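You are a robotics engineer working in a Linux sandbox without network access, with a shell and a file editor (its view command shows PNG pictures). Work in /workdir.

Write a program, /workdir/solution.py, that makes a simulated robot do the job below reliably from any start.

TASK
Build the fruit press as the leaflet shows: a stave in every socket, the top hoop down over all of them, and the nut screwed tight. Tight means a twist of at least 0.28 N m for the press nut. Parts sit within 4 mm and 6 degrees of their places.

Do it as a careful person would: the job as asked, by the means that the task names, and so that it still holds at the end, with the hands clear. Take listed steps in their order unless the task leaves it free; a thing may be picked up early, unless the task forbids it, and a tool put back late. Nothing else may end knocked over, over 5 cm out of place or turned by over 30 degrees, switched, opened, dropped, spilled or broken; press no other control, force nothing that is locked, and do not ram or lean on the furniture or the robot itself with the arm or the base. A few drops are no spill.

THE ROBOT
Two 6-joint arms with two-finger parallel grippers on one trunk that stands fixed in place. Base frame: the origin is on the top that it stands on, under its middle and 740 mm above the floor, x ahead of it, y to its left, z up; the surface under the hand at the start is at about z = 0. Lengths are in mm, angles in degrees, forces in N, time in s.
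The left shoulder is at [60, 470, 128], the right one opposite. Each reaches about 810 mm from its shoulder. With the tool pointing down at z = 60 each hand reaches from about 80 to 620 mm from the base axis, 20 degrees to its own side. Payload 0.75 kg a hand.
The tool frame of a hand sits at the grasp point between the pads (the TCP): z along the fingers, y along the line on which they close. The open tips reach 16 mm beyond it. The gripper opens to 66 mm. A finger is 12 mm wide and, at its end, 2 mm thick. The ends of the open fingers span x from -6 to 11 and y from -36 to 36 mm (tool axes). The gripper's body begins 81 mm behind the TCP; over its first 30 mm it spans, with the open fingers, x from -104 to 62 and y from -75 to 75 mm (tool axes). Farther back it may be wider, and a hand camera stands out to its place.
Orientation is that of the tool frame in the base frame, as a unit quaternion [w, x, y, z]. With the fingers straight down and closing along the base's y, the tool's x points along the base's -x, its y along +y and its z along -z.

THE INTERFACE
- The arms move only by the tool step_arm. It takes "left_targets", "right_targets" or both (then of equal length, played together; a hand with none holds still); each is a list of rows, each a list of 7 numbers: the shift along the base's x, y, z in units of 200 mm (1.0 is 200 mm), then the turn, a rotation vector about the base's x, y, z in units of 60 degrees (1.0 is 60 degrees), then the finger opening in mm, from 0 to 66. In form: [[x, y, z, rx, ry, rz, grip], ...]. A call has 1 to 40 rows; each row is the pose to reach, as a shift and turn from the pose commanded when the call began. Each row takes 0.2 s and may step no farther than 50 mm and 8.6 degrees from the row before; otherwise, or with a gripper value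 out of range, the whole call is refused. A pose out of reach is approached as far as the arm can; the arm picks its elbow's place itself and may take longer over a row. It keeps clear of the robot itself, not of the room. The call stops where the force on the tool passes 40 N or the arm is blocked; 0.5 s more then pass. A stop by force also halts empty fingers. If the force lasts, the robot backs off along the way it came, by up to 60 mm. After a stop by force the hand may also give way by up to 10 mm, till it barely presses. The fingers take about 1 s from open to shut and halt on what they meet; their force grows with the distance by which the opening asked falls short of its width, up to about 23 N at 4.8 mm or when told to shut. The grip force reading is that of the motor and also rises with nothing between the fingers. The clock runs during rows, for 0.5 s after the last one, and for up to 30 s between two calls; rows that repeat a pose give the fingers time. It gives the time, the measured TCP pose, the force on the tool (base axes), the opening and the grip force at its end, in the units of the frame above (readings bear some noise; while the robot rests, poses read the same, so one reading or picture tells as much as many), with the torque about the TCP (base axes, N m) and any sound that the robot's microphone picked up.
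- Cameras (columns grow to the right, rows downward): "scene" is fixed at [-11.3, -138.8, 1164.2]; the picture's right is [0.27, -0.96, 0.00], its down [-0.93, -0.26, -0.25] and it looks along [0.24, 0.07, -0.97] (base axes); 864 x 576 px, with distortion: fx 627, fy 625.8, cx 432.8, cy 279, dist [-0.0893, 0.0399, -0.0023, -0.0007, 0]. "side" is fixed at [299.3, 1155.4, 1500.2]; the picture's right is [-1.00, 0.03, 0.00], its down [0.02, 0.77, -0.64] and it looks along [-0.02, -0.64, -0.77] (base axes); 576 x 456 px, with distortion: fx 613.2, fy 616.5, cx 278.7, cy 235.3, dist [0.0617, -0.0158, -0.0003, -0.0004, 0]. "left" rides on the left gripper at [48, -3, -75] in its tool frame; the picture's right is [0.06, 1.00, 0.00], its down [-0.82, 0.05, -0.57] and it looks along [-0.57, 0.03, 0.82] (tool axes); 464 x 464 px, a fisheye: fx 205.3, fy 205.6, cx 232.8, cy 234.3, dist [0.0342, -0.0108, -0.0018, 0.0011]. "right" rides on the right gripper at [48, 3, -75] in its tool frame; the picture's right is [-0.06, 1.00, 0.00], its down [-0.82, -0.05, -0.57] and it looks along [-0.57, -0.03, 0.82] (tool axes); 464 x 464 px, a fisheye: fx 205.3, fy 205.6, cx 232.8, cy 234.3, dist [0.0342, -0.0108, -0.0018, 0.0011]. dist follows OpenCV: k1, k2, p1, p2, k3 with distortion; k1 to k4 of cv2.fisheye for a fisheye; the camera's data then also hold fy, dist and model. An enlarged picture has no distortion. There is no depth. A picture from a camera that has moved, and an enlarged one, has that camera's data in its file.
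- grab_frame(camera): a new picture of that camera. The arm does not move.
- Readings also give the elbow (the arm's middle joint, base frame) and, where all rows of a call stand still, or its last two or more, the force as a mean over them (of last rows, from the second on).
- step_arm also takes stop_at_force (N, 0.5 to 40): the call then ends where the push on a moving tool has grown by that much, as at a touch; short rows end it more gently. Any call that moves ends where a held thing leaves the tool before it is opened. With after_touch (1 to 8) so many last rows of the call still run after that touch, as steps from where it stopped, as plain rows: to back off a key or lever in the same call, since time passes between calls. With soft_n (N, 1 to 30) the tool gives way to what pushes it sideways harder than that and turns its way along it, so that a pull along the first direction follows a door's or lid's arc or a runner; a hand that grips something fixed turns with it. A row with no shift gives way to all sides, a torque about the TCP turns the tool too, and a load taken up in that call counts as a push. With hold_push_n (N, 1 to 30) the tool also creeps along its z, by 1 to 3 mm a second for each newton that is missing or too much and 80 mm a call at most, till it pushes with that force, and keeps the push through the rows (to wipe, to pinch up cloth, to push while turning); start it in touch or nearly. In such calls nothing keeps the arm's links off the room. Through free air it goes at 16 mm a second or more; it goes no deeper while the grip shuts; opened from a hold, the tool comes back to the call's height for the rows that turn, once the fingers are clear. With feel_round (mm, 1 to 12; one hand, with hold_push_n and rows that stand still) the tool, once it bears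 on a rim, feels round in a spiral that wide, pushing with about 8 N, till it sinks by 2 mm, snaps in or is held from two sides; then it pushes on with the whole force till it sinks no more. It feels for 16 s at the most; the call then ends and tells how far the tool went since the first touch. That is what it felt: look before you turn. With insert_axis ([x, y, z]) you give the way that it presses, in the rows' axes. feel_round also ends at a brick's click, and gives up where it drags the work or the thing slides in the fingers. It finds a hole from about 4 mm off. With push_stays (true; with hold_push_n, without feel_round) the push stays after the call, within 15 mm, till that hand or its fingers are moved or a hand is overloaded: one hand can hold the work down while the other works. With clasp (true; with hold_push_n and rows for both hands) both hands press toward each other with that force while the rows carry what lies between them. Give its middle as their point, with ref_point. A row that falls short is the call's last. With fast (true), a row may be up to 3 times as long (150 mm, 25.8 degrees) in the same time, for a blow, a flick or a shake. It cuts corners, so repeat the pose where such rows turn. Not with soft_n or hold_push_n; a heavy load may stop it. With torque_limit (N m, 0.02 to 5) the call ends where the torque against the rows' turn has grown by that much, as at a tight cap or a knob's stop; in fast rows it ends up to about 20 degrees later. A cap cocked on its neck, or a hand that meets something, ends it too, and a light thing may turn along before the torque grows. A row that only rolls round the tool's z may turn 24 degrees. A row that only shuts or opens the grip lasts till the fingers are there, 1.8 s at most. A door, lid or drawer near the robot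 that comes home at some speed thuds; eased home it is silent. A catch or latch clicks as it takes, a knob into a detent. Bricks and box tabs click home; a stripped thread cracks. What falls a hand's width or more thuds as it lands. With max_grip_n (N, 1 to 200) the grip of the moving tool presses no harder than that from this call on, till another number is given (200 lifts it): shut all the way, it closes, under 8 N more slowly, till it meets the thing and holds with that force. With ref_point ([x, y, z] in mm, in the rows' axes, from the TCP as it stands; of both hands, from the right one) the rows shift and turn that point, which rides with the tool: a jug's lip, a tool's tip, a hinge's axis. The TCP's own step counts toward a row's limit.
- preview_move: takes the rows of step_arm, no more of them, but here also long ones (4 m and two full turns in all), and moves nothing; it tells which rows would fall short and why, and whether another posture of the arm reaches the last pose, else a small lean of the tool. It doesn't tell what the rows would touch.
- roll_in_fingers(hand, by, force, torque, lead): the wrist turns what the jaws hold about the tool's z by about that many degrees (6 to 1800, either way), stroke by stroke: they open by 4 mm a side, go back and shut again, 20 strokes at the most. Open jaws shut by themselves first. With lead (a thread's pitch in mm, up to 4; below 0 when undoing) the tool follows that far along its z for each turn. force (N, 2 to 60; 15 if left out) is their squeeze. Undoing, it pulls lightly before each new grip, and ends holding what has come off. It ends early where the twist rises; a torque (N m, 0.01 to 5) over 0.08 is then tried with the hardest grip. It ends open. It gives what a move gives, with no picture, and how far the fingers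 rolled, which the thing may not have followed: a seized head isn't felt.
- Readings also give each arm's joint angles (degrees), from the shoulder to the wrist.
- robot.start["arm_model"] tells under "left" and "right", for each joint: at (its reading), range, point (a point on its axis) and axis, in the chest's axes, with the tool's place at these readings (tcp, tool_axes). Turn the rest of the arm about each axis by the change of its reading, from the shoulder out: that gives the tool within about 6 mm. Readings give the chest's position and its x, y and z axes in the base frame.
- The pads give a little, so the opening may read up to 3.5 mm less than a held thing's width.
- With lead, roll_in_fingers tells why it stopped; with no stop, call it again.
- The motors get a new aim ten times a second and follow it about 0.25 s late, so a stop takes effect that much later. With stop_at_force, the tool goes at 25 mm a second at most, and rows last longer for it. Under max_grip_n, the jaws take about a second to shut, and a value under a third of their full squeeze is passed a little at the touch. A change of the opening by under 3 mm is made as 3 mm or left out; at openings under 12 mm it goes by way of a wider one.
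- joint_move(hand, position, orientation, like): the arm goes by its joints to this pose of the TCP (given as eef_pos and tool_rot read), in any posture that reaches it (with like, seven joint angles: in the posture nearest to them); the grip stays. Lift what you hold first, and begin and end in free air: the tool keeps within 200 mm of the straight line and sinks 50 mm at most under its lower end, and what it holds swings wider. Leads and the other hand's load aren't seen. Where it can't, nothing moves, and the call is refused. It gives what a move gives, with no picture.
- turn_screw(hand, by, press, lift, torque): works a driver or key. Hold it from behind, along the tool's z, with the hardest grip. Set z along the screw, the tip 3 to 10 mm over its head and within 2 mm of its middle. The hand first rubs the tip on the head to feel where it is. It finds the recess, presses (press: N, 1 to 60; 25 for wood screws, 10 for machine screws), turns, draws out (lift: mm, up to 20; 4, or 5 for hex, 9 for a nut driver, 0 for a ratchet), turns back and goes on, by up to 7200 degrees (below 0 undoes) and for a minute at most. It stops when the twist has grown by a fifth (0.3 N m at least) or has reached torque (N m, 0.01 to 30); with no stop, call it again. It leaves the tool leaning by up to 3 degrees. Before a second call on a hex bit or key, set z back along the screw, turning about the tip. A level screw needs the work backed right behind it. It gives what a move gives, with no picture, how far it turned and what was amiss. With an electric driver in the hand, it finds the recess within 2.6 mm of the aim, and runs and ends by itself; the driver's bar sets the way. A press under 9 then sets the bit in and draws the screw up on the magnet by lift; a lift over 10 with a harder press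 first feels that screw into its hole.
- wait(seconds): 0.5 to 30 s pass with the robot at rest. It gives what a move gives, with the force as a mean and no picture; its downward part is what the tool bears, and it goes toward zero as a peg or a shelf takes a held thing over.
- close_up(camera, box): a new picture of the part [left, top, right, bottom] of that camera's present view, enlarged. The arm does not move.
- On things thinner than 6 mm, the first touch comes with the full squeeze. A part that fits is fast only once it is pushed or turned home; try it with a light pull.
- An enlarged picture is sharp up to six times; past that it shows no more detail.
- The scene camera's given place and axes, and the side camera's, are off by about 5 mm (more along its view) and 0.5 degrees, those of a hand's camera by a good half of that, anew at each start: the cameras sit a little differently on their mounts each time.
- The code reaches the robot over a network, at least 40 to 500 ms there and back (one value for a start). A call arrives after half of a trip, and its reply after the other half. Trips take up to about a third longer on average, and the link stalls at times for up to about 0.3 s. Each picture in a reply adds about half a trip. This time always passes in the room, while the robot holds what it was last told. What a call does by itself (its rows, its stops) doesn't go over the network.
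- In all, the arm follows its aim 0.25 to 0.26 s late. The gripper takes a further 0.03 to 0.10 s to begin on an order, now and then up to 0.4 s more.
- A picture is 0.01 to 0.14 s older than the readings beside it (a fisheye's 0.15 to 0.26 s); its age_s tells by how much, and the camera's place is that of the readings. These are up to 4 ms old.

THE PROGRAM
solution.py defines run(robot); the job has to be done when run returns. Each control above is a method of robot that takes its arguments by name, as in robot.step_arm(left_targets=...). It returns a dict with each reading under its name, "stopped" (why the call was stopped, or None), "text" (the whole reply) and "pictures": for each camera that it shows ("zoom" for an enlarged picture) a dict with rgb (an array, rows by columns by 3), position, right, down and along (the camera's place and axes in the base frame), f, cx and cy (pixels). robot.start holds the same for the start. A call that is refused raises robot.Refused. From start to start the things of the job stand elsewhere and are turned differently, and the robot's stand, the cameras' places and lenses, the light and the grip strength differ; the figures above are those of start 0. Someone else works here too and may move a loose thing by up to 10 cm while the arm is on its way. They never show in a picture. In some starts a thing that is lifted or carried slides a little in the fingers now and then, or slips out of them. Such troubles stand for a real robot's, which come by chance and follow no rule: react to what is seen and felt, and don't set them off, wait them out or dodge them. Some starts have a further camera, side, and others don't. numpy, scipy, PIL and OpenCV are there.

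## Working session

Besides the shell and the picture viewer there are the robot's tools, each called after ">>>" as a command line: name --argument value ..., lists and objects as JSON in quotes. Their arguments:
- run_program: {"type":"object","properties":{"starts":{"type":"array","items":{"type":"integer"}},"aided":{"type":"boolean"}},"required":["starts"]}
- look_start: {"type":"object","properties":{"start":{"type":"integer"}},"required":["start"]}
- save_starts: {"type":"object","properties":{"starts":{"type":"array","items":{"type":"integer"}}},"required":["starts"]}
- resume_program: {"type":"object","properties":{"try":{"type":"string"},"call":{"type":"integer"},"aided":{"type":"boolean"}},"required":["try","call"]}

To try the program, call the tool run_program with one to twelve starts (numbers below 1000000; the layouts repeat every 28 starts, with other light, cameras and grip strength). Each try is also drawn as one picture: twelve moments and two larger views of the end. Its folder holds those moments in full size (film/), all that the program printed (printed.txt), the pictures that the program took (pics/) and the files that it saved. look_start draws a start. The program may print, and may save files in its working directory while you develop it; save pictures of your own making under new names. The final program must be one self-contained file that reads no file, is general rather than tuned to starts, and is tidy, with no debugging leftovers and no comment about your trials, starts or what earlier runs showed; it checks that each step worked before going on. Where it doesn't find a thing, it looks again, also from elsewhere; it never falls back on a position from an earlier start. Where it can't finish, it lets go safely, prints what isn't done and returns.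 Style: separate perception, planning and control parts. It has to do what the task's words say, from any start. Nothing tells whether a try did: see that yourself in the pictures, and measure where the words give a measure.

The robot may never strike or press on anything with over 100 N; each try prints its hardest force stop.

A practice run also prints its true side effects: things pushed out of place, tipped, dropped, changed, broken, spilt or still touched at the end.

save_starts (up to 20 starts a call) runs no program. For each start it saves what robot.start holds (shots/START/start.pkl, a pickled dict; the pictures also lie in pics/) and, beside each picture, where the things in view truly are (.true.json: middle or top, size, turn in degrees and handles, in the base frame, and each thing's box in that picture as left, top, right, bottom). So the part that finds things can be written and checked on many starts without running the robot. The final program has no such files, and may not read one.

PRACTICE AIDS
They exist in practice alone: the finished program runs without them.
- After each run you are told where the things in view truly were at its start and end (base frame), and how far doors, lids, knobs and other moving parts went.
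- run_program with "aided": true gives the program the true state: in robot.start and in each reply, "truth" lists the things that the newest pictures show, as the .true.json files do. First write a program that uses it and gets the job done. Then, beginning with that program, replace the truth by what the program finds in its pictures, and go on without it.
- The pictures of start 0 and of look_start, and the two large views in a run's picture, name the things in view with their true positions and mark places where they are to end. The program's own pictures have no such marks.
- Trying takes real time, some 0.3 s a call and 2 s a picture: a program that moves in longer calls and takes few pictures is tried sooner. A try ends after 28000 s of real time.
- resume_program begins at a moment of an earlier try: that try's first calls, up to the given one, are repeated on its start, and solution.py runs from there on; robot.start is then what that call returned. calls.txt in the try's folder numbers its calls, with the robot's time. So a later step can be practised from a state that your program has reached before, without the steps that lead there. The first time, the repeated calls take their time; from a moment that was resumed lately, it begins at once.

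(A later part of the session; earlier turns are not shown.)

```bash
cd /workdir; cat src/00_head* src/10_geometry* src/20_parts*
```

```text
"""Builds the fruit press of the leaflet with two arms.

Order of work: strainer disc, lower hoop, ten staves, top hoop, press plate,
two crossed press blocks, washer, press nut.

Lengths are in mm and angles in degrees.  A pose is a 4x4 matrix.  A part's own
frame sits at the middle of its underside, with z up.
"""
import collections
import contextlib
import functools
import itertools

import cv2
import numpy as np
from scipy.optimize import least_squares
from scipy.spatial import ConvexHull
from scipy.spatial.transform import Rotation


class Setback(Exception):
    """A step did not work out."""
# =============================================================================
# Geometry
# =============================================================================

UP = np.array([0.0, 0.0, 1.0])


def turn(vector):
    """Rotation matrix of a rotation vector."""
    return cv2.Rodrigues(np.radians(np.asarray(vector, float)))[0]


def turn_of(matrix):
    """Rotation vector of a rotation matrix."""
    return Rotation.from_matrix(matrix[:3, :3]).as_rotvec(degrees=True)


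def about_y(angle):
    c, s = np.cos(np.radians(angle)), np.sin(np.radians(angle))
    return np.array([[c, 0, s], [0, 1, 0], [-s, 0, c]])


def about_z(angle):
    c, s = np.cos(np.radians(angle)), np.sin(np.radians(angle))
    return np.array([[c, -s, 0], [s, c, 0], [0, 0, 1]])


def pose(position=(0, 0, 0), rotation=None):
    T = np.eye(4)
    T[:3, 3] = position
    if rotation is not None:
        T[:3, :3] = rotation
    return T


def upright(x, y, z=0.0, yaw=0.0):
    return pose((x, y, z), about_z(yaw))


def turned(T, period):
    """T after each turn by the period about its own z; a period of 0 stands for any turn."""
    return [T @ upright(0, 0, 0, yaw) for yaw in np.arange(0, 360, period or 15)]


def flat(T, z=0.0):
    """The upright pose nearest to T, at the height z."""
    return upright(*T[:2, 3], z, yaw_of(T))


def inverse(T):
    return pose(-T[:3, :3].T @ T[:3, 3], T[:3, :3].T)


def carry(T, points):
    """Points given in the frame T, in the frame that T is given in."""
    return np.asarray(points, float) @ T[:3, :3].T + T[:3, 3]


def shifted(T, shift):
    return pose(T[:3, 3] + shift, T[:3, :3])


def nudged(T, step, pivot):
    """T turned by step[:3] about the pivot and shifted by step[3:]."""
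    R = turn(step[:3])
    return pose(R @ (T[:3, 3] - pivot) + pivot + step[3:], R @ T[:3, :3])


def step_between(A, B, pivot):
    """The step for which nudged(A, step, pivot) is B."""
    D = B @ inverse(A)
    return np.r_[turn_of(D), carry(D, pivot) - pivot]


def differs(A, B, angle, distance):
    step = step_between(A, B, A[:3, 3])
    return norm(step[:3]) > angle or norm(step[3:]) > distance


def blend(A, B, share):
    return nudged(A, step_between(A, B, A[:3, 3]) * share, A[:3, 3])


def heading(vector):
    return float(np.degrees(np.arctan2(vector[1], vector[0])))


def yaw_of(T):
    return heading(T[:3, 0])


def lean_of(T):
    return float(np.degrees(np.arccos(np.clip(T[2, 2], -1, 1))))


def is_upright(T):
    return lean_of(T) < 8


def wrap(angle, period=360.0):
    return (angle + period / 2) % period - period / 2


def norm(vectors):
    return np.linalg.norm(vectors, axis=-1)


def unit(vectors):
    vectors = np.asarray(vectors, float)
    return vectors / (norm(vectors)[..., None] + 1e-12)


def circle(radius, z, count=12, x=0.0):
    angles = np.arange(count) * 2 * np.pi / count
    return np.stack([x + radius * np.cos(angles), radius * np.sin(angles), 0 * angles + z], 1)


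def thinned(array, count):
    return array[np.linspace(0, len(array) - 1, min(count, len(array))).astype(int)]


class Tube:
    """A hollow or full cylinder round the z axis."""

    def __init__(self, inner, outer, bottom, top):
        self.inner, self.outer, self.bottom, self.top = inner, outer, bottom, top
        self.corners = np.r_[circle(outer, bottom, 4), circle(outer, top, 4)]
        self.core = circle((inner + outer) / 2, (bottom + top) / 2, 8)

    def gap(self, points):
        r, z = norm(points[:, :2]), points[:, 2]
        across = np.maximum(r - self.outer, self.inner - r) if self.inner else r - self.outer
        along = np.maximum(z - self.top, self.bottom - z)
        return np.where((across > 0) & (along > 0), np.hypot(across, along), np.maximum(across, along))

    def hides(self, starts, rays, grow):
        """Which of the segments from starts to starts + rays pass through it."""
        dz = np.where(np.abs(rays[:, 2]) < 1e-9, 1e-9, rays[:, 2])
        a, b = (self.bottom - grow - starts[:, 2]) / dz, (self.top + grow - starts[:, 2]) / dz
        first, last = np.maximum(np.minimum(a, b), 0), np.minimum(np.maximum(a, b), 1)
        square = (rays[:, :2] ** 2).sum(1) + 1e-9
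        middle = -(starts[:, :2] * rays[:, :2]).sum(1) / square
        miss = ((starts[:, :2] + rays[:, :2] * middle[:, None]) ** 2).sum(1)

        def length_within(radius):
            half = np.sqrt(np.maximum(max(radius, 0) ** 2 - miss, 0) / square)
            return np.maximum(np.minimum(last, middle + half) - np.maximum(first, middle - half), 0)

        return length_within(self.outer + grow) - length_within(self.inner - grow) > 1e-6


class Hull:
    """The convex hull of some corners."""

    def __init__(self, corners):
        self.corners = np.asarray(corners, float)
        self.core = thinned(self.corners + np.resize([0.3, 0.7], (len(self.corners), 1)) * (self.corners.mean(0) - self.corners), 8)
        self.planes = np.unique(ConvexHull(self.corners).equations.round(6), axis=0)

    def gap(self, points):
        return (points @ self.planes[:, :3].T + self.planes[:, 3]).max(1)

    def hides(self, starts, rays, grow):
        height = starts @ self.planes[:, :3].T + self.planes[:, 3] - grow
        rate = rays @ self.planes[:, :3].T
        rate = np.where(np.abs(rate) < 1e-9, 1e-9, rate)
        crossing = -height / rate
        return np.where(rate < 0, crossing, 0).max(1).clip(0) < np.where(rate > 0, crossing, 1).min(1).clip(None, 1)

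    def ridges(self):
        """Pairs of corners that share two faces."""
        on = np.abs(self.corners @ self.planes[:, :3].T + self.planes[:, 3]) < 1e-3
        return [(self.corners[i], self.corners[j]) for i, j in itertools.combinations(range(len(on)), 2)
                if (on[i] & on[j]).sum() >= 2]


def box(x, y, z):
    """The box that spans the three ranges."""
    return Hull(list(itertools.product(x, y, z)))


class Shape:
    """Solids, for clearance and hiding, and the edges that show in a picture.

    An edge is kept as samples: a point, its tangent and, at the rim of a lit
    top face, the direction in which the picture gets darker (else zero).
    """

    def __init__(self, *solids):
        self.solids = list(solids)
        self.edges = np.zeros((0, 3, 3))
        self.barrels = []

    def ring(self, radius, z, spacing=2.5, darker=0, x=0.0):
        count = max(20, int(2 * np.pi * radius / spacing))
        angles = (np.arange(count) + 0.5) * 2 * np.pi / count
        out = np.stack([np.cos(angles), np.sin(angles), 0 * angles], 1)
        self.edges = np.r_[self.edges, np.stack([out * radius + (x, 0, z), np.cross(UP, out), out * darker], 1)]
        return self

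    def line(self, a, b, spacing=2.5, darker=(0, 0, 0)):
        a, b = np.asarray(a, float), np.asarray(b, float)
        count = max(1, int(norm(b - a) / spacing))
        points = a + np.outer((np.arange(count) + 1) / (count + 1), b - a)
        self.edges = np.r_[self.edges, np.stack(np.broadcast_arrays(points, unit(b - a), darker), 1)]
        return self

    def barrel(self, radius, a, b):
        """A cylinder wall round the line from a to b, of which the two outlines show."""
        self.barrels.append((radius, np.asarray(a, float), np.asarray(b, float)))
        return self

    def tube(self, inner, outer, bottom, top, spacing=2.5):
        self.solids.append(Tube(inner, outer, bottom, top))
        for z in (bottom, top):
            self.ring(outer, z, spacing)
            if inner:
                self.ring(inner, z, spacing)
        return self.barrel(outer, UP * bottom, UP * top) if top - bottom > 7 else self

    def hull(self, solid, spacing=2.5):
        self.solids.append(solid)
        for a, b in solid.ridges():
            self.line(a, b, spacing)
        return self

    def edges_from(self, eye):
        """The edge samples with the barrels' outlines as seen from the eye."""
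        outlines = Shape()
        for radius, a, b in self.barrels:
            axis = unit(b - a)
            toward = eye - a - axis * ((eye - a) @ axis)
            share = radius / (norm(toward) + 1e-9)
            for side in (-1, 1) if share < 1 else ():
                out = unit(toward) * share + np.cross(axis, unit(toward)) * side * np.sqrt(1 - share ** 2)
                outlines.line(a + out * radius, b + out * radius, 2.0)
        return np.r_[self.edges, outlines.edges]

    def hides(self, points, eye, grow):
        hidden = np.zeros(len(points), bool)
        for solid in self.solids:
            hidden |= solid.hides(points, eye - points, grow)
        return hidden

    def gap(self, points):
        return np.min([solid.gap(points) for solid in self.solids], axis=0)

    def corners(self):
        return np.concatenate([solid.corners for solid in self.solids])

    def core(self):
        """Some points well inside the solids."""
        return np.concatenate([solid.core for solid in self.solids])

    def bounds(self):
        """Middle and radius of a ball round the solids."""
        middle = (self.corners.min(0) + self.corners.max(0)) / 2
        return middle, norm(self.corners - middle).max()

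    def frame(self, margin):
        """Points round the shape, a margin wide of it."""
        return np.concatenate([self.corners + step for step in margin * np.r_[np.eye(3)[:2], -np.eye(3)[:2]]])
# =============================================================================
# The things, with their measures
# =============================================================================

FLOOR, SOCKET_TOP, COLLAR_TOP, RIM_TOP, SPINDLE_TOP = 40.0, 59.0, 66.1, 53.8, 192.0
STAVE_LENGTH, STAVE_CIRCLE = 110.0, 57.6
RACK_FLOOR, RACK_TOP, RACK_SLOTS = 6.0, 30.0, (-90, -45, 0, 45, 90)
THREAD_START, NUT_SEAT = 179.0, 167.0


def press_rims():
    """The pan with its spout, the collar and the spindle."""
    shape = Shape(Tube(0, 101.2, 0, FLOOR), Tube(98, 101.2, 0, RIM_TOP), Tube(72.3, 75, FLOOR, COLLAR_TOP),
                  Tube(0, 6, FLOOR, SPINDLE_TOP - 1), box((-126, -100), (-4, 4), (0, 42)))
    shape.ring(101.2, RIM_TOP, 4).ring(98, RIM_TOP, 4, darker=-1)
    shape.ring(75, COLLAR_TOP, 4, darker=1).ring(72.3, COLLAR_TOP, 4, darker=-1)
    return shape.ring(5, SPINDLE_TOP, 1).barrel(6, UP * (SPINDLE_TOP - 45), UP * (SPINDLE_TOP - 3))


@functools.cache
def press_shape(filled=()):
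    """The whole base with its four feet and ten sockets, and with staves in the sockets at these yaws."""
    shape = press_rims()
    for yaw in filled:
        shape.hull(Hull(stave_solid(STAVE_CIRCLE, FLOOR).corners @ about_z(yaw).T), 8)
    for k in range(10):
        R = about_z(36 * k)
        for radius, side in ((49.7, -1), (52.1, 1)):
            shape.line(R @ (radius, -15, SOCKET_TOP + 1.1), R @ (radius, 15, SOCKET_TOP + 1.1), 4, side * R[:, 0])
        for side in (-1, 1):
            shape.line(R @ (52.6, 14.5 * side, SOCKET_TOP), R @ (64.4, 14.5 * side, SOCKET_TOP), 2.5, -side * R[:, 1])
    for k in range(4):
        foot = np.array([(106, -9, 4), (122, -9, 4), (122, 9, 4), (106, 9, 4)]) @ about_z(45 + 90 * k).T
        shape.solids.append(Hull(np.r_[foot, foot * (1, 1, 0)]))
        for a, b in zip(foot, foot[1:]):
            shape.line(a, b, 3)
    return shape


def stave_solid(x=0.0, z=0.0):
    levels = ((0, 2), (4, 0), (STAVE_LENGTH - 4, 0), (STAVE_LENGTH, 2))
    return Hull([(x + i * (5 - cut), j * (14 - cut), z + level) for i in (-1, 1) for j in (-1, 1) for level, cut in levels])


def stave_shape():
    """Its short edges tell as much as its long ones, so they get as many samples."""
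    shape = Shape(stave_solid())
    for a, b in shape.solids[0].ridges():
        shape.line(a, b, max(0.6, norm(b - a) / 20))
    return shape


@functools.cache
def rack_shape(filled):
    """A rack with staves in these of its slots."""
    shape = Shape().hull(box((-111.8, 111.8), (-23.3, 23.3), (0, RACK_TOP)), 4)
    for x in RACK_SLOTS:
        if x in filled:
            shape.hull(stave_solid(x, RACK_FLOOR), 4)
        else:
            rim = np.array([(x - 6, -15.2), (x + 6, -15.2), (x + 6, 15.2), (x - 6, 15.2)])
            for a, b in zip(rim, np.roll(rim, 1, 0)):
                shape.line((*a, RACK_TOP), (*b, RACK_TOP))
    return shape


def nut_shape():
    shape = Shape().tube(6.45, 16, 0, 22, 1.5)
    for side in (-1, 1):
        x = 43.0 * side
        shape.solids += [Hull([(a * side, *p[:2] + (0, 16)) for a in (15, 38) for p in circle(4.7, 0)]),
                         Hull(np.r_[circle(5, 8, x=x), circle(8.5, 13, x=x), circle(8.5, 19, x=x), circle(5, 24, x=x)])]
        shape.barrel(4.8, (17 * side, 0, 16), (34 * side, 0, 16))
        shape.ring(8.5, 13, 2, x=x).ring(8.5, 19, 2, x=x).ring(5, 24, 2, x=x)
    return shape


def leaflet_shape():
    corners = [(0, -210, 0), (0, 210, 0), (140, 210, 262), (140, -210, 262)]
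    shape = Shape(Hull(corners + [(188, -210, 0), (188, 210, 0)]))
    for a, b in zip(corners, corners[1:] + corners[:1]):
        shape.line(a, b, 10)
    return shape


def foot_plates(shoulders):
    """The rims of the plates on which the arms stand, without their rear sides."""
    shape, rim = Shape(), circle(110.4, 4.5, 8) @ about_z(-157.5).T
    for shoulder in shoulders:
        for a, b in itertools.pairwise(rim + shoulder * (1, 1, 0)):
            shape.line(a, b, 6)
    return shape


def finger_shape(width):
    """Both fingers in the tool's frame, with the edges of their ends."""
    shape = Shape()
    for side in (-1, 1):
        def at(x, out, z):
            return x, side * (width / 2 + out), z

        levels = ((16, -1.6, 8.5, 0, 1.7), (-36, -20, 22, 4, 25.5), (-52, -27, 31, 7, 29), (-76, -19, 25, 7, 29))
        shape.solids.append(Hull([at(x, out, z) for z, *xs, inner, outer in levels for x in xs for out in (inner, outer)]))
        shape.line(at(-1.6, 0, 16), at(8.5, 0, 16), 0.5)
        shape.line(at(-1.6, 0, 16), at(-15.3, 3.9, -24), 1.5).line(at(8.5, 1.7, 16), at(16.8, 19.4, -24), 1.5)
    return shape


class Kind:
    """A kind of thing: its shape, the turn after which it looks the same (0 if round) and its colour.

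    The colour is given as ranges of warmth, greenness and lightness against the
    table's, and shows at the face points.  It may stand at any yaw unless a range is given.
    """

    def __init__(self, name, shape, period, faces, colour, reversible=False, yaws=None):
        self.name, self.shape, self.period, self.colour = name, shape, period, colour
        self.faces = np.asarray(faces, float)
        self.flips = [np.eye(4), pose(2 * shape.bounds[0], about_y(180))][:1 + reversible]
        self.yaws = yaws or (0, period or 1)

    def alike(self, T):
        """The poses in which it takes the same room as at T."""
        return [U @ flip for U in turned(T, self.period) for flip in self.flips]

    def spread(self, T, lean, yaw, side, height):
        """How far off a pose may be; the yaw of a round thing that lies level is left alone."""
        return lean, lean, yaw if self.period or abs(T[2, 2]) < 0.99 else 0.01, side, side, height


RED = (0.9, 2.0), (-0.75, -0.25), (-2.0, -0.3)
OAK = (0.6, 1.1), (0.0, 0.13), (-0.8, 0.2)
WALNUT = (0.5, 1.05), (-0.14, 0.0), (-1.6, -0.45)
BLACK = (-0.15, 0.35), (-0.08, 0.08), (-3.0, -0.55)
STEEL = (0.12, 0.45), (-0.08, 0.08), (-1.2, 0.4)
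BRASS = (0.4, 1.8), (0.12, 0.45), (-1.1, 0.4)
PAPER = (0.15, 0.5), (-0.08, 0.08), (-0.45, 0.6)

RIMS = press_rims()
PRESS = Kind("press", press_shape(), 36, np.r_[circle(87, FLOOR), circle(68, SOCKET_TOP)], RED)
FEET = Kind("press", PRESS.shape, 90, np.r_[circle(119, 4, 4), circle(106, 4, 4)] @ about_z(45).T, RED)
RACK = Kind("rack", rack_shape(RACK_SLOTS), 180, [(x, y, 116) for x in RACK_SLOTS for y in (-6, 6)], OAK)
EMPTY_RACK = Kind("rack", rack_shape(()), 180, [(x, y, RACK_TOP) for x in (-70, 25, 70) for y in (-19, 19)], WALNUT)
STRAINER = Kind("strainer disc", Shape().tube(6.75, 46, 0, 3, 2).tube(6.75, 14, 3, 15, 1.5), 0, circle(35, 3), STEEL)
LOWER_HOOP = Kind("lower hoop", Shape().tube(65.35, 68.5, 0, 20), 0, circle(67, 20, 24), BLACK, True)
STAVE = Kind("stave", stave_shape(), 180, [(0, y, STAVE_LENGTH) for y in (-8, 0, 8)], OAK, True)
TOP_HOOP = Kind("top hoop", Shape(Tube(48.5, 68.3, 0, 19), Tube(46.8, 70, 0, 2)).ring(48.7, 19).ring(68.1, 19).ring(70, 0),
                0, circle(58, 19), RED)
PLATE = Kind("press plate", Shape().tube(7.1, 45, 0, 12, 2).tube(7.1, 21, 12, 25, 1.5), 0, circle(35, 12), OAK)
BLOCK = Kind("press block", Shape().hull(box((-34, 34), (-20, 20), (0, 39)), 2).ring(7.1, 39, 1.5), 180,
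             [(x, y, 39) for x in (-27, -15, 15, 27) for y in (-13, 13)], WALNUT, True)
WASHER = Kind("washer", Shape().tube(6.75, 19, 0, 9, 1.5), 0, circle(13, 9), BRASS, True)
NUT = Kind("press nut", nut_shape(), 180, np.r_[circle(11, 22, 4), [(x, 0, 22) for x in (-43, -26, 26, 43)]], BLACK)
LEAFLET = Kind("leaflet", leaflet_shape(), 360,
               [(0.47 * a, y, 0.88 * a) for a in (8, 80, 150, 220, 289) for y in (-202, -100, 0, 100, 202)], PAPER, yaws=(-45, 45))
STOCK = (PRESS, RACK, RACK, LEAFLET, TOP_HOOP, LOWER_HOOP, PLATE, STRAINER, BLOCK, BLOCK, NUT, WASHER)
```

```bash
cd /workdir; cat src/30_kinematics* src/40_camera*
```

```text
# =============================================================================
# Kinematics
# =============================================================================

UPPER_ARM = np.array([60.0, 0.0, 300.0])
FOREARM = 300.0
WRIST_TO_TCP = 199.7
JOINT_LOW = np.array([-175.0, -104.0, 2.0, -175.0, -105.0, -175.0])
JOINT_HIGH = np.array([175.0, 70.0, 178.0, 175.0, 126.0, 175.0])
FINGERS_DOWN = np.diag([-1.0, 1.0, -1.0])


def loads(q):
    """How hard the arm's weight pulls on each joint, as a share of the most."""
    upper, fore = np.sin(np.radians([q[1] + 11.3, q[1] + q[2]]))
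    hand = (about_y(q[1] + q[2]) @ about_z(q[3]) @ about_y(q[4]))[:, 2]
    return np.array([0, 0.55 * upper + 0.4 * fore + 0.12 * hand[0], fore + 0.3 * hand[0], -fore * hand[1], hand[0], 0])


class Linkage:
    """The nominal arm.  Joints: waist, shoulder, elbow, forearm roll, wrist pitch, tool roll."""

    def __init__(self, shoulder):
        self.shoulder = np.asarray(shoulder, float)

    def frames(self, q):
        """Elbow, wrist and tool pose."""
        R = about_z(q[0]) @ about_y(q[1])
        elbow = self.shoulder + R @ UPPER_ARM
        R = R @ about_y(q[2])
        wrist = elbow + R[:, 2] * FOREARM
        R = R @ about_z(q[3]) @ about_y(q[4]) @ about_z(q[5])
        return elbow, wrist, pose(wrist + R[:, 2] * WRIST_TO_TCP, R)

    def tool(self, q):
        return self.frames(q)[2]

    def joints(self, T):
        """The elbow-up, wrist-down posture for a tool pose; None beyond its reach."""
        wrist = T[:3, 3] - T[:3, 2] * WRIST_TO_TCP - self.shoulder
        upper, kink = norm(UPPER_ARM), np.arctan2(UPPER_ARM[0], UPPER_ARM[2])
        cosine = (wrist @ wrist - upper ** 2 - FOREARM ** 2) / (2 * upper * FOREARM)
        if abs(cosine) > 1:
            return None
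        bend = np.arccos(cosine)
        lean = (np.arctan2(norm(wrist[:2]), wrist[2])
                - np.arctan2(FOREARM * np.sin(bend), upper + FOREARM * np.cos(bend)))
        arm = [heading(wrist), np.degrees(lean - kink), np.degrees(bend + kink)]
        M = (about_z(arm[0]) @ about_y(arm[1] + arm[2])).T @ T[:3, :3]
        return np.array(arm + [heading(M[:, 2]), np.degrees(np.arccos(np.clip(M[2, 2], -1, 1))),
                               heading([-M[2, 0], M[2, 1]])])

    def room(self, q):
        """How many degrees a posture stays from the joints' ends, a straight elbow or wrist, and the forearm."""
        if q is None:
            return -1.0
        forearm = (about_y(q[4]) @ about_z(q[5]))[2] * -1
        block_to_forearm = np.degrees(np.arccos(forearm @ unit((-1, 0, 1))))
        return min((q - JOINT_LOW).min(), (JOINT_HIGH - q).min(), q[2] - 28, q[4] - 12, 110 - abs(q[3]), block_to_forearm - 25)

    def jacobian(self, q, point=None):
        """Step of the tool (turn, then shift of the point) for a degree of each joint."""
        T = self.tool(q)
        point = T[:3, 3] if point is None else point
        return np.stack([step_between(T, self.tool(q + d * 0.01), point) * 100 for d in np.eye(6)], 1)

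    def rows_between(self, start, goal):
        """Evenly spaced postures up to the goal, near enough to each other to be rows."""
        for count in itertools.count(1):
            postures = np.linspace(start, goal, count + 1)
            tools = [self.tool(q) for q in postures]
            steps = np.array([step_between(A, B, A[:3, 3]) for A, B in zip(tools, tools[1:])])
            rolls_only = np.abs(goal - start)[:5].max() < 1e-6
            if norm(steps[:, :3]).max() < (23 if rolls_only else 8.4) and norm(steps[:, 3:]).max() < 48:
                return postures[1:]


class Calibration:
    """Where the tool and its camera truly are for given joint readings.

    The unknowns are the joints' offsets, their sag under the arm's weight, the
    camera's seat on the gripper and the shoulder's place in the room.  They are
    fitted to what the camera has seen of the press.  What is left over at the
    latest sighting is kept as a local correction.
    """

    SPREAD = np.r_[[2.0] * 6, [0.7] * 4, [0.4] * 3, [0.4] * 3, [0.5] * 3, [10.0, 10.0, 3.0]]
    USUAL = np.r_[[0.0] * 6, 0.0, 1.0, 0.0, 0.0, [0.0] * 12]
    SCATTER = np.diag([0.12] * 3 + [0.4] * 3) ** 2

    def __init__(self, linkage, mount):
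        self.linkage, self.seat = linkage, mount
        self.values = self.USUAL.copy()
        self.sightings = []
        self.local = np.eye(4)

    @property
    def is_made(self):
        return len(self.sightings) > 3

    def mount(self, values=None):
        values = self.values if values is None else values
        return nudged(self.seat, values[10:16], np.array([0, 0, 16]))

    def stand(self, values):
        return nudged(np.eye(4), values[16:], self.linkage.shoulder)

    @staticmethod
    def bend(q, values):
        return values[:6] + np.r_[0, values[6:10], 0] * loads(q)

    def modelled(self, q, values):
        return self.stand(values) @ self.linkage.tool(q + self.bend(q, values))

    def tool(self, q):
        return self.local @ self.modelled(q, self.values)

    def joints(self, T):
        """The readings at which the tool is truly at T; None beyond its reach."""
        bent = self.linkage.joints(inverse(self.local @ self.stand(self.values)) @ T)
        return None if bent is None else bent - self.bend(bent - self.bend(bent, self.values), self.values)

    def add_sighting(self, q, camera, information, pivot):
        """The camera's pose was measured, with this information on a step about the pivot."""
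        covariance = np.linalg.inv(information + 1e-4 * np.eye(6)) + self.SCATTER
        self.sightings.append((q, camera, np.linalg.cholesky(np.linalg.inv(covariance)).T, pivot))
        self.sightings = self.sightings[:6] + self.sightings[6:][-14:]

        def misfit(values):
            mount = self.mount(values)
            errors = [root @ step_between(seen, self.modelled(q, values) @ mount, pivot)
                      for q, seen, root, pivot in self.sightings]
            return np.concatenate([(values - self.USUAL) / self.SPREAD] + [e / (1 + e @ e / 30) ** 0.25 for e in errors])

        self.values = least_squares(misfit, self.values, x_scale=self.SPREAD, max_nfev=8).x
        self.local = camera @ inverse(self.modelled(q, self.values) @ self.mount())
# =============================================================================
# Perception: pictures and the fit of a shape to their edges
# =============================================================================

class View:
    """A picture with its lens and the pose of its camera (x right, y down, z ahead)."""

    def __init__(self, picture):
        u, _, vt = np.linalg.svd(np.stack([picture["right"], picture["down"], picture["along"]], 1))
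        self.camera = pose(picture["position"], u @ vt)
        self.image = np.asarray(picture["rgb"], np.float32)
        self.size = np.array(self.image.shape[1::-1])
        self.focal = np.array([picture["f"], picture.get("fy", picture["f"])])
        self.centre = np.array([picture["cx"], picture["cy"]])
        self.lens, self.distortion = picture.get("model"), picture.get("dist")
        self.screens, self.fields = [], {}

    @property
    def eye(self):
        return self.camera[:3, 3]

    def table(self):
        return table_colour(self)

    def pixels(self, points):
        local = (np.asarray(points, float) - self.eye) @ self.camera[:3, :3]
        if self.lens == "fisheye":
            off = norm(local[..., :2]) + 1e-9
            angle = np.arctan2(off, local[..., 2]).clip(0, 1.7)
            bent = angle * np.polyval(np.r_[self.distortion[::-1], 1.0], angle ** 2)
            flat = local[..., :2] * (bent / off)[..., None]
        else:
            flat = local[..., :2] / np.maximum(local[..., 2:], 1e-3)
            if self.lens == "radial":
                k1, k2, p1, p2, k3 = self.distortion
                x, y = flat[..., 0], flat[..., 1]
                r2 = np.minimum(x * x + y * y, 2.0)
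                gain = 1 + r2 * (k1 + r2 * (k2 + r2 * k3))
                flat = np.stack([x * gain + 2 * p1 * x * y + p2 * (r2 + 2 * x * x),
                                 y * gain + 2 * p2 * x * y + p1 * (r2 + 2 * y * y)], -1)
        return flat * self.focal + self.centre

    def rays(self, pixels):
        """Directions of pixels in the camera's frame, for a lens without distortion."""
        flat = (np.asarray(pixels, float) - self.centre) / self.focal
        return unit(np.concatenate([flat, np.ones_like(flat[..., :1])], -1))

    def shows(self, pixels, margin=3):
        inside = (pixels > margin).all(-1) & (pixels < self.size - 1 - margin).all(-1)
        if self.lens == "fisheye":
            inside &= norm(pixels - self.centre) < self.size[0] / 2 - 4 - margin
        return inside

    def sample(self, pixels, image=None):
        flat = np.asarray(pixels, np.float32).clip(-1e4, 1e4)
        count = flat.size // 2
        grid = np.resize(flat, (count // 512 + 1, 512, 2))
        values = cv2.remap(self.image if image is None else image, grid, None, cv2.INTER_LINEAR, borderMode=cv2.BORDER_REPLICATE)
        return values.reshape(-1, *values.shape[2:])[:count].reshape(flat.shape[:-1] + values.shape[2:])

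    def hidden(self, points, others=(), grow=1.5):
        """Which points lie behind the gripper or behind other (shape, pose) pairs."""
        hidden = np.zeros(len(points), bool)
        for shape, T in [*self.screens, *others]:
            back = inverse(T)
            hidden |= shape.hides(carry(back, points), carry(back, self.eye), grow)
        return hidden

    def box_round(self, points):
        """The box of the picture's own shape that holds the points."""
        pixels = self.pixels(points)
        low, high = np.maximum(pixels.min(0) - 8, 0), np.minimum(pixels.max(0) + 8, self.size)
        half = self.size / 2 * np.clip(((high - low) / self.size).max(), 1 / 6, 0.8)
        middle = np.clip((low + high) / 2, half, self.size - half)
        return [int(v) for v in np.r_[middle - half, middle + half]]

    def scale_at(self, point):
        """Pixels to the mm."""
        across = unit(np.cross(point - self.eye, self.camera[:3, 1]))
        return float(norm(self.pixels(point + across) - self.pixels(point)))


def visible_edges(view, shape, T, others=()):
    """The shape's edge samples that show in the view, with their pixels and normals there."""
    eye = carry(inverse(T), view.eye)
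    edges = shape.edges_from(eye)
    edges = edges[~shape.hides(edges[:, 0], eye, -0.25)]
    points = carry(T, edges[:, 0])
    pixels = view.pixels(points)
    along = view.pixels(carry(T, edges[:, 0] + 0.1 * edges[:, 1])) - pixels
    normals = unit(along[:, ::-1] * [1, -1])
    darker = view.pixels(carry(T, edges[:, 0] + 0.1 * edges[:, 2])) - pixels
    normals[(darker * normals).sum(1) < 0] *= -1
    keep = view.shows(pixels) & ~view.hidden(points, others)
    return edges[keep], pixels[keep], normals[keep]


def contrast(change, brightness):
    """How strongly a change of colour shows; hue counts more than shade."""
    shade = change.mean(-1, keepdims=True)
    return np.sqrt(shade[..., 0] ** 2 + 1.5 * ((change - shade) ** 2).sum(-1)) / (brightness + 25)


def edge_peaks(view, pixels, normals, signed, reach):
    """Places and strengths of the edges that are met along the normals."""
    offsets = np.arange(-reach - 1, reach + 1.01, 0.5)
    line = pixels[:, None] + normals[:, None] * offsets[None, :, None]
    aside = (normals[:, ::-1] * [1, -1])[:, None]
    profile = sum(view.sample(line + k * aside) for k in (-1, 0, 1)) / 3
    change = 2 * np.gradient(profile, axis=1)
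    brightness = profile.mean((1, 2))[:, None]
    strength = np.where(signed[:, None], -change[..., 0] / (brightness + 25), contrast(change, brightness))
    before, here, after = strength[:, :-2], strength[:, 1:-1], strength[:, 2:]
    peak = (here >= before) & (here > after) & (here > 0.02)
    places = offsets[1:-1] + 0.25 * (before - after) / np.minimum(before - 2 * here + after, -1e-9)
    return np.where(peak, places, 0), np.where(peak, np.minimum(here, 0.4), 0)


class Fit:
    """A shape's pose, the share of its edges that agree, and the information on a step about the pivot."""

    def __init__(self, T, support=0.0, count=0, information=np.zeros((6, 6))):
        self.pose, self.support, self.count, self.information = T, support, count, information


def fit_shape(view, shape, start, spread, reach, others=(), pivot=None, expected=None):
    """Moves the shape until its edges lie on those of the picture.

    spread gives the likely step (three turns, three shifts) from the expected
    pose, reach how many pixels off the start may be.
    """
    expected = start if expected is None else expected
    pivot = expected[:3, 3] if pivot is None else pivot
    prior = np.diag(1 / np.square(spread))
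    step = step_between(expected, start, pivot)
    reaches = [reach]
    while reaches[-1] > 2.5:
        reaches.append(max(2.0, 0.5 * reaches[-1]))
    for reach in reaches + [2.0]:
        edges, pixels, normals = visible_edges(view, shape, nudged(expected, step, pivot), others)
        if len(edges) < 12:
            return Fit(start)
        places, strengths = edge_peaks(view, pixels, normals, edges[:, 2].any(1), np.ceil(reach))

        def offsets(trial):
            return ((view.pixels(carry(nudged(expected, trial, pivot), edges[:, 0])) - pixels) * normals).sum(1)

        slopes = np.stack([offsets(step + d * 0.01) * 100 for d in np.eye(6)], 1)
        change, rows = np.zeros(6), np.arange(len(edges))
        for width in reach * np.array([0.8, 0.6, 0.45, 0.35]):
            misses = places - (slopes @ change)[:, None]
            best = (np.sqrt(strengths) * np.exp(-0.5 * (misses / (1.4 * width)) ** 2)).argmax(1)
            miss, strength = misses[rows, best], strengths[rows, best]
            weights = np.minimum(strength / 0.08, 1) / (1 + (miss / width) ** 2) ** 2 / max(1.0, width / 2) ** 2
            information = slopes.T @ (slopes * weights[:, None])
            change += np.linalg.solve(information + prior, slopes.T @ (weights * miss) - prior @ (step + change))
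        step = step + change
    agree = (np.abs(miss) < 1.0) & (strength > 0.025)
    return Fit(nudged(expected, step, pivot), agree.mean(), int(agree.sum()), information)
```

```bash
cd /workdir; cat src/42_search* src/44_rummage*
```

```text
# =============================================================================
# Perception: finding things
# =============================================================================

BINS = 8
SEEN, SURE = 0.5, 0.75


def edge_fields(image):
    """For each of a few directions of an edge's normal, how near each pixel is to such an edge."""
    image = cv2.GaussianBlur(image, (0, 0), 0.6)
    dx, dy = cv2.Sobel(image, -1, 1, 0) / 8, cv2.Sobel(image, -1, 0, 1) / 8
    brightness = cv2.blur(image.mean(2), (7, 7))
    ways = [(float(np.cos(a)), float(np.sin(a))) for a in np.arange(BINS) * np.pi / BINS]
    strengths = [contrast(dx * x + dy * y, brightness) for x, y in ways]
    strongest = np.max(strengths, axis=0)
    fields = []
    for (x, y), strength in zip(np.round(ways).astype(int), strengths):
        across = np.zeros((3, 3), np.uint8)
        across[1, 1] = across[1 + y, 1 + x] = across[1 - y, 1 - x] = 1
        crest = (strength >= cv2.dilate(strength, across)) & (strength > 0.94 * strongest)
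        marks = (np.clip((strength - 0.012) / 0.06, 0, 1) * crest).astype(np.float32)
        fields.append(cv2.GaussianBlur(cv2.dilate(marks, np.ones((3, 3))), (0, 0), 0.9))
    return np.array(fields)


def direction_bins(normals):
    return np.round(np.arctan2(normals[..., 1], normals[..., 0]) / np.pi * BINS).astype(int) % BINS


def agreement(view, shrink, points, normals):
    """Mean nearness to an edge of the shrunk picture, for each row of points."""
    level = max(0, round(2 * np.log2(shrink)))
    size = np.round(view.size / 2 ** (level / 2)).astype(int)
    if level not in view.fields:
        view.fields[level] = edge_fields(cv2.resize(view.image, size, interpolation=cv2.INTER_AREA))
    pixels = view.pixels(points)
    x, y = np.moveaxis(((pixels + 0.5) * size / view.size).astype(int).clip(0, size - 1), -1, 0)
    return np.where(view.shows(pixels, 0), view.fields[level][direction_bins(normals), y, x], 0.25).mean(-1)


def home_in(view, shape, start, spread, others=(), pivot=None):
    """The pose within about twice the spread (three turns, three shifts) whose edges agree best."""
    rng = np.random.default_rng(0)
    pivot = start[:3, 3] if pivot is None else pivot
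    edges, _, normals = visible_edges(view, shape, start, others)
    if len(edges) < 12:
        return start, 0.0
    points, normals = carry(start, thinned(edges[:, 0], 160)) - pivot, thinned(normals, 160)
    middle = points.mean(0) + pivot
    lever = np.radians(norm(points).mean())
    spread, scale = np.asarray(spread, float), view.scale_at(middle)
    steps = np.r_[np.zeros((1, 6)), rng.normal(size=(2500, 6)) * spread]
    blur = max(spread[3:].max() / 3, 1.5 / scale)
    while True:
        for _ in range(2):
            turns = Rotation.from_rotvec(steps[:, :3], degrees=True).as_matrix()
            moved = points @ turns.transpose(0, 2, 1) + (pivot + steps[:, 3:])[:, None]
            scores = agreement(view, blur * scale / 1.5, moved, normals)
            order = np.argsort(0.004 * ((steps / spread) ** 2).sum(1) - scores)[:40]
            best, score = steps[order[0]], scores[order[0]]
            jitter = rng.normal(size=(40, 16, 6)) * np.minimum(spread / 2, 0.5 * blur / np.r_[[lever] * 3, 1, 1, 1])
            jitter[:, :, 3:] += rng.normal(size=(40, 16, 1)) * np.minimum(spread[3:] / 2, 1.5 * blur) * unit(middle - view.eye)
            jitter[:, 0] = 0
            steps = (steps[order][:, None] + jitter).reshape(-1, 6)
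        if blur * scale < 3.2:
            return nudged(start, best, pivot), score
        blur /= 2


def measure(view, shape, start, spread, others=(), pivot=None):
    """Finds the shape near the start pose and fits it closely."""
    near, _ = home_in(view, shape, start, spread, others, pivot)
    return fit_shape(view, shape, near, spread, 4, others, pivot, expected=start)


def table_grid(x_range, y_range, step):
    x, y = np.meshgrid(np.arange(*x_range, step), np.arange(*y_range, step))
    return np.stack([x, y, 0.0 * x], -1)


def table_colour(view):
    """The usual colour of the table top in this picture."""
    pixels = view.pixels(table_grid((0, 600), (-600, 600), 12))
    colours = view.sample(pixels[view.shows(pixels)])
    warmth = np.log((colours[:, 0] + 6) / (colours[:, 2] + 6))
    colours = colours[warmth <= np.median(warmth)]
    return np.median(colours[colours.sum(1) >= np.percentile(colours.sum(1), 30)], axis=0)


def likeness(colours, table, ranges):
    """From 0 to 1: how well colours fall into ranges of warmth, greenness and lightness."""
    red, green, blue = np.moveaxis(np.log((colours + 6) / (table + 6)), -1, 0)
    features = red - blue, green - (red + blue) / 2, (red + green + blue) / 3
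    outside = sum((np.maximum(np.maximum(low - value, value - high), 0) / slack) ** 2
                  for value, (low, high), slack in zip(features, ranges, (0.12, 0.04, 0.2)))
    return np.exp(-0.5 * outside)


def colour_match(view, kind, T):
    points = carry(T, kind.faces if is_upright(T) else kind.shape.core)
    pixels = view.pixels(points)
    seen = view.shows(pixels) & ~view.hidden(points)
    return float(np.where(seen, likeness(view.sample(pixels), view.table, kind.colour), 0.3).mean())


def conviction(view, kind, fit):
    """From 0 to 1: how well both edges and colour speak for a fit."""
    return fit.support * np.sqrt(colour_match(view, kind, fit.pose))


def sweep(view, kind, area):
    """Likely poses of a thing that stands on the table within the area's x and y ranges, the likeliest first.

    The picture is laid flat at the heights of the thing's upper edges and faces,
    where trying every place is a matter of shifting it.
    """
    edges = kind.shape.edges[np.abs(kind.shape.edges[:, 1, 2]) < 0.1]
    for eye in circle(400, 1000, 4):
        edges = edges[~kind.shape.hides(edges[:, 0], eye, -0.25)]
    edges = thinned(edges, 80)
    size = norm(edges[:, 0, :2]).max()
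    step = float(np.clip(size / 25, 2.0, 8))
    rim = int(size / step) + 2
    grid = table_grid(*[(low - rim * step, high + rim * step) for low, high in area], step)
    rows, columns = np.array(grid.shape[:2]) - 2 * rim
    smooth = cv2.GaussianBlur(view.image, (0, 0), 0.35 * step * view.scale_at(grid.mean((0, 1))))

    @functools.cache
    def laid(level):
        pixels = view.pixels(grid + UP * 10 * level)
        return view.sample(pixels, smooth), view.shows(pixels)

    @functools.cache
    def fields(level):
        return np.where(laid(level)[1], edge_fields(laid(level)[0]), np.float32(0.25))

    @functools.cache
    def colour(level):
        return np.where(laid(level)[1], likeness(laid(level)[0], view.table, kind.colour), 0.3).astype(np.float32)

    def gathered(points, layer):
        total = np.zeros((rows, columns), np.float32)
        for i, (x, y, level) in enumerate(np.round(points / (step, step, 10)).astype(int)):
            total += layer(i, level)[rim + y:rim + y + rows, rim + x:rim + x + columns]
        return total / len(points)

    best, yaws = np.zeros((2, rows, columns), np.float32)
    for yaw in np.arange(*kind.yaws, np.degrees(2.5 * step / size)):
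        R = about_z(yaw)
        bins = direction_bins(np.cross(edges[:, 1] @ R.T, UP))
        scores = (gathered(edges[:, 0] @ R.T, lambda i, level: fields(level)[bins[i]])
                  * np.sqrt(gathered(kind.faces @ R.T, lambda i, level: colour(level))))
        yaws[scores > best] = yaw
        best = np.maximum(best, scores)
    while best.max() > 0.12:
        row, column = np.unravel_index(best.argmax(), best.shape)
        yield upright(*grid[rim + row, rim + column], yaws[row, column])
        cv2.circle(best, (int(column), int(row)), rim // 2, 0, -1)


def candidates(view, kind, area, possible=lambda T: True):
    """Possible poses at which the picture may show such a thing on the table, the surest first."""
    poses = itertools.islice(filter(possible, itertools.islice(sweep(view, kind, area), 40)), 5)
    side = max(3.0, kind.shape.bounds[1] / 25)
    fits = [measure(view, kind.shape, T, (0.4, 0.4, 3, side, side, 3)) for T in poses]
    scores = [conviction(view, kind, fit) for fit in fits]
    return [fits[i].pose for i in np.argsort(scores)[::-1] if scores[i] > 0.15]


def misplacement(view, shoulders):
    """What has to be done to the given pose of a fixed camera for the arms' feet to show where they stand."""
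    fit = measure(view, foot_plates(shoulders), np.eye(4), (0.1, 0.1, 0.5, 10, 10, 8))
    return inverse(fit.pose) if fit.support > 0.4 else np.eye(4)


def fit_press(view, start, spread, yaws, others=()):
    """Fits the press by its round rims first, and then by its sockets and feet at the best of these yaws."""
    def worth(T):
        edges, _, normals = visible_edges(view, PRESS.shape, T, others)
        return agreement(view, 1.5, carry(T, edges[:, 0]), normals) + 0.05 * colour_match(view, FEET, T) if len(edges) else 0

    pivot = carry(start, (0, 0, 60))
    T = measure(view, RIMS, start, (*spread[:2], 0.01, *spread[3:]), others, pivot).pose
    T = max((T @ upright(0, 0, 0, yaw) for yaw in yaws), key=worth)
    return measure(view, PRESS.shape, T, (0.7, 0.7, 1, 1.5, 1.5, 3), others, pivot)


def seek_press(view, T, others):
    """Fits the press when the camera may be some centimetres and degrees off."""
    places = itertools.islice(sweep(view, PRESS, [(value - 70, value + 70) for value in T[:2, 3]]), 1)
    starts = [T] + [upright(*U[:2, 3], 0, yaw_of(T)) for U in places]
    return max((fit_press(view, start, (3, 3, 0, 8, 8, 10), np.arange(-14, 15, 1.5), others) for start in starts),
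               key=lambda fit: fit.support)


def confirm(view, enlarge, kind, start, others=()):
    """The pose near the start at which an enlarged picture shows the thing, or None."""
    close = enlarge(carry(start, kind.shape.frame(10)))
    close.table = view.table
    if kind is PRESS:
        fit = fit_press(close, start, kind.spread(start, 0.6, 2, 2, 6), np.arange(-90, 90, 1.5))
    else:
        fit = measure(close, kind.shape, start, kind.spread(start, 0.6, 2, 2.3, 6), others)
    return fit.pose if fit.count > 40 and fit.support > 0.55 and conviction(close, kind, fit) > 0.35 else None
# =============================================================================
# Perception: finding a thing that has fallen
# =============================================================================

RUMMAGE_REACH, RUMMAGE_CELL = 175.0, 2.5


def laid_flat(view, centre):
    """The table round the centre, as a camera in the view's place would show it looking straight down."""
    x, y, height = view.eye
    grid = table_grid(*[(value - RUMMAGE_REACH, value + RUMMAGE_REACH) for value in centre[:2]], RUMMAGE_CELL)[::-1]
    smooth = cv2.GaussianBlur(view.image, (0, 0), 0.35 * RUMMAGE_CELL * view.scale_at(centre))
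    return View(dict(rgb=view.sample(view.pixels(grid), smooth), position=view.eye, right=(1, 0, 0), down=(0, -1, 0), along=-UP,
                     f=height / RUMMAGE_CELL, cx=(x - grid[0, 0, 0]) / RUMMAGE_CELL, cy=(grid[0, 0, 1] - y) / RUMMAGE_CELL))


def strange_edges(view, known):
    """The edge fields of a picture, with the edges of the known (shape, pose) pairs struck out."""
    struck = np.zeros((BINS, *view.size[::-1]), np.uint8)
    for pair in known:
        _, pixels, normals = visible_edges(view, *pair, [other for other in known if other is not pair])
        x, y = pixels.round().astype(int).T
        struck[direction_bins(normals), y, x] = 1
    struck = np.array([cv2.dilate(layer, np.ones((3, 3))) for layer in struck | np.roll(struck, 1, 0) | np.roll(struck, -1, 0)])
    return np.minimum(edge_fields(view.image), np.where(struck, np.float32(0.3), np.float32(1)))


def attitudes(kind, count):
    """Random rotations of a thing, each with a height for its lowest point.  Many are nearly level, as things come to rest."""
    rng = np.random.default_rng(0)
    rests = [np.eye(3), about_y(180)] + ([about_y(90), about_y(90) @ about_z(90)] if kind.period else [])
    for i in range(count):
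        if i % 3:
            yield Rotation.random(random_state=rng).as_matrix(), rng.choice([0, 0, 25, 50, 90, 140])
        else:
            yield about_z(rng.uniform(0, 360)) @ turn(rng.normal(size=3) * 5) @ rests[i // 3 % len(rests)], rng.choice([0, 0, 40, 145])


def rummage(view, table, kind, centre, known):
    """Likely poses of a thing that lies near the centre, any way up and on anything, the likeliest first.

    Its outline in each of many attitudes is shifted over the picture.
    """
    plan, rim = laid_flat(view, centre), int(1.4 * kind.shape.bounds[1] / RUMMAGE_CELL) + 4
    layers = np.r_[strange_edges(plan, known), [likeness(plan.image, table, kind.colour)]].astype(np.float32)
    layers = np.pad(layers, ((0, 0), (rim, rim), (rim, rim)), constant_values=0.15)
    middle, (columns, rows) = kind.shape.bounds[0], plan.size

    def gathered(cells):
        return sum(layers[layer, rim + y:rim + y + rows, rim + x:rim + x + columns] for x, y, layer in cells) / len(cells)

    found = []
    for R, floor in attitudes(kind, 4500 if kind.period else 1800):
        height = floor - ((kind.shape.corners - middle) @ R[2]).min()
        point = plan.eye + (centre - plan.eye) * (1 - height / plan.eye[2])
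        T, origin = pose(point - R @ middle, R), plan.pixels(point)
        _, pixels, normals = visible_edges(plan, kind.shape, T)
        outline = np.unique(np.c_[(pixels - origin).round(), direction_bins(normals)].astype(int), axis=0)
        inside = np.c_[(plan.pixels(carry(T, kind.shape.core)) - origin).round(), np.full(len(kind.shape.core), BINS)].astype(int)
        scores = gathered(thinned(outline, 48)) * np.sqrt(gathered(thinned(inside, 12))) * len(outline) ** 0.15
        _, score, _, cell = cv2.minMaxLoc(scores)
        ray = plan.camera[:3, :3] @ plan.rays(cell)
        swivel = np.degrees(np.cross(unit(point - plan.eye), ray))
        found.append((score, nudged(T, np.r_[swivel, plan.eye + ray * (height - plan.eye[2]) / ray[2] - point], point)))
    return [T for _, T in sorted(found, key=lambda entry: -entry[0])]


def is_like(kind, A, B):
    """Whether two poses of a thing are about the same attitude."""
    x, _, z = np.diag(A[:3, :3].T @ B[:3, :3])
    return (abs(z) if len(kind.flips) > 1 else z) > 0.97 and (abs(x) > 0.93 or not kind.period)


def suspects(view, enlarge, kind, centre, known, starts):
    """Poses at which a thing may lie near the centre or at one of the starts, as one list for each place; the best first."""
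    centre, middle = centre * (1, 1, 0), kind.shape.bounds[0]
    places = []
    for T in starts + rummage(enlarge(centre + circle(1.2 * RUMMAGE_REACH, 0)), view.table, kind, centre, known)[:300]:
        ray = unit(carry(T, middle) - view.eye)
        poses = next((poses for way, poses in places if norm(way - ray) < 0.02), None)
        if poses is None:
            places.append((ray, [T]))
        elif len(poses) < 12 and not any(is_like(kind, T, U) for U in poses):
            poses.append(T)
    findings = []
    for _, poses in places[:len(starts) + 4]:
        close = enlarge(carry(poses[0], kind.shape.frame(20)))
        close.table = view.table
        fits = [measure(close, kind.shape, T, (4, 4, 4, 3, 3, 10), known, carry(T, middle)) for T in poses]
        scores = [conviction(close, kind, fit) * min(1, fit.count / 120) for fit in fits]
        if max(scores) > 0.3:
            findings.append((max(scores), [fits[i].pose for i in np.argsort(scores)[::-1][:5] if scores[i] > max(scores) - 0.25]))
    return [poses for _, poses in sorted(findings, key=lambda finding: -finding[0])]
```

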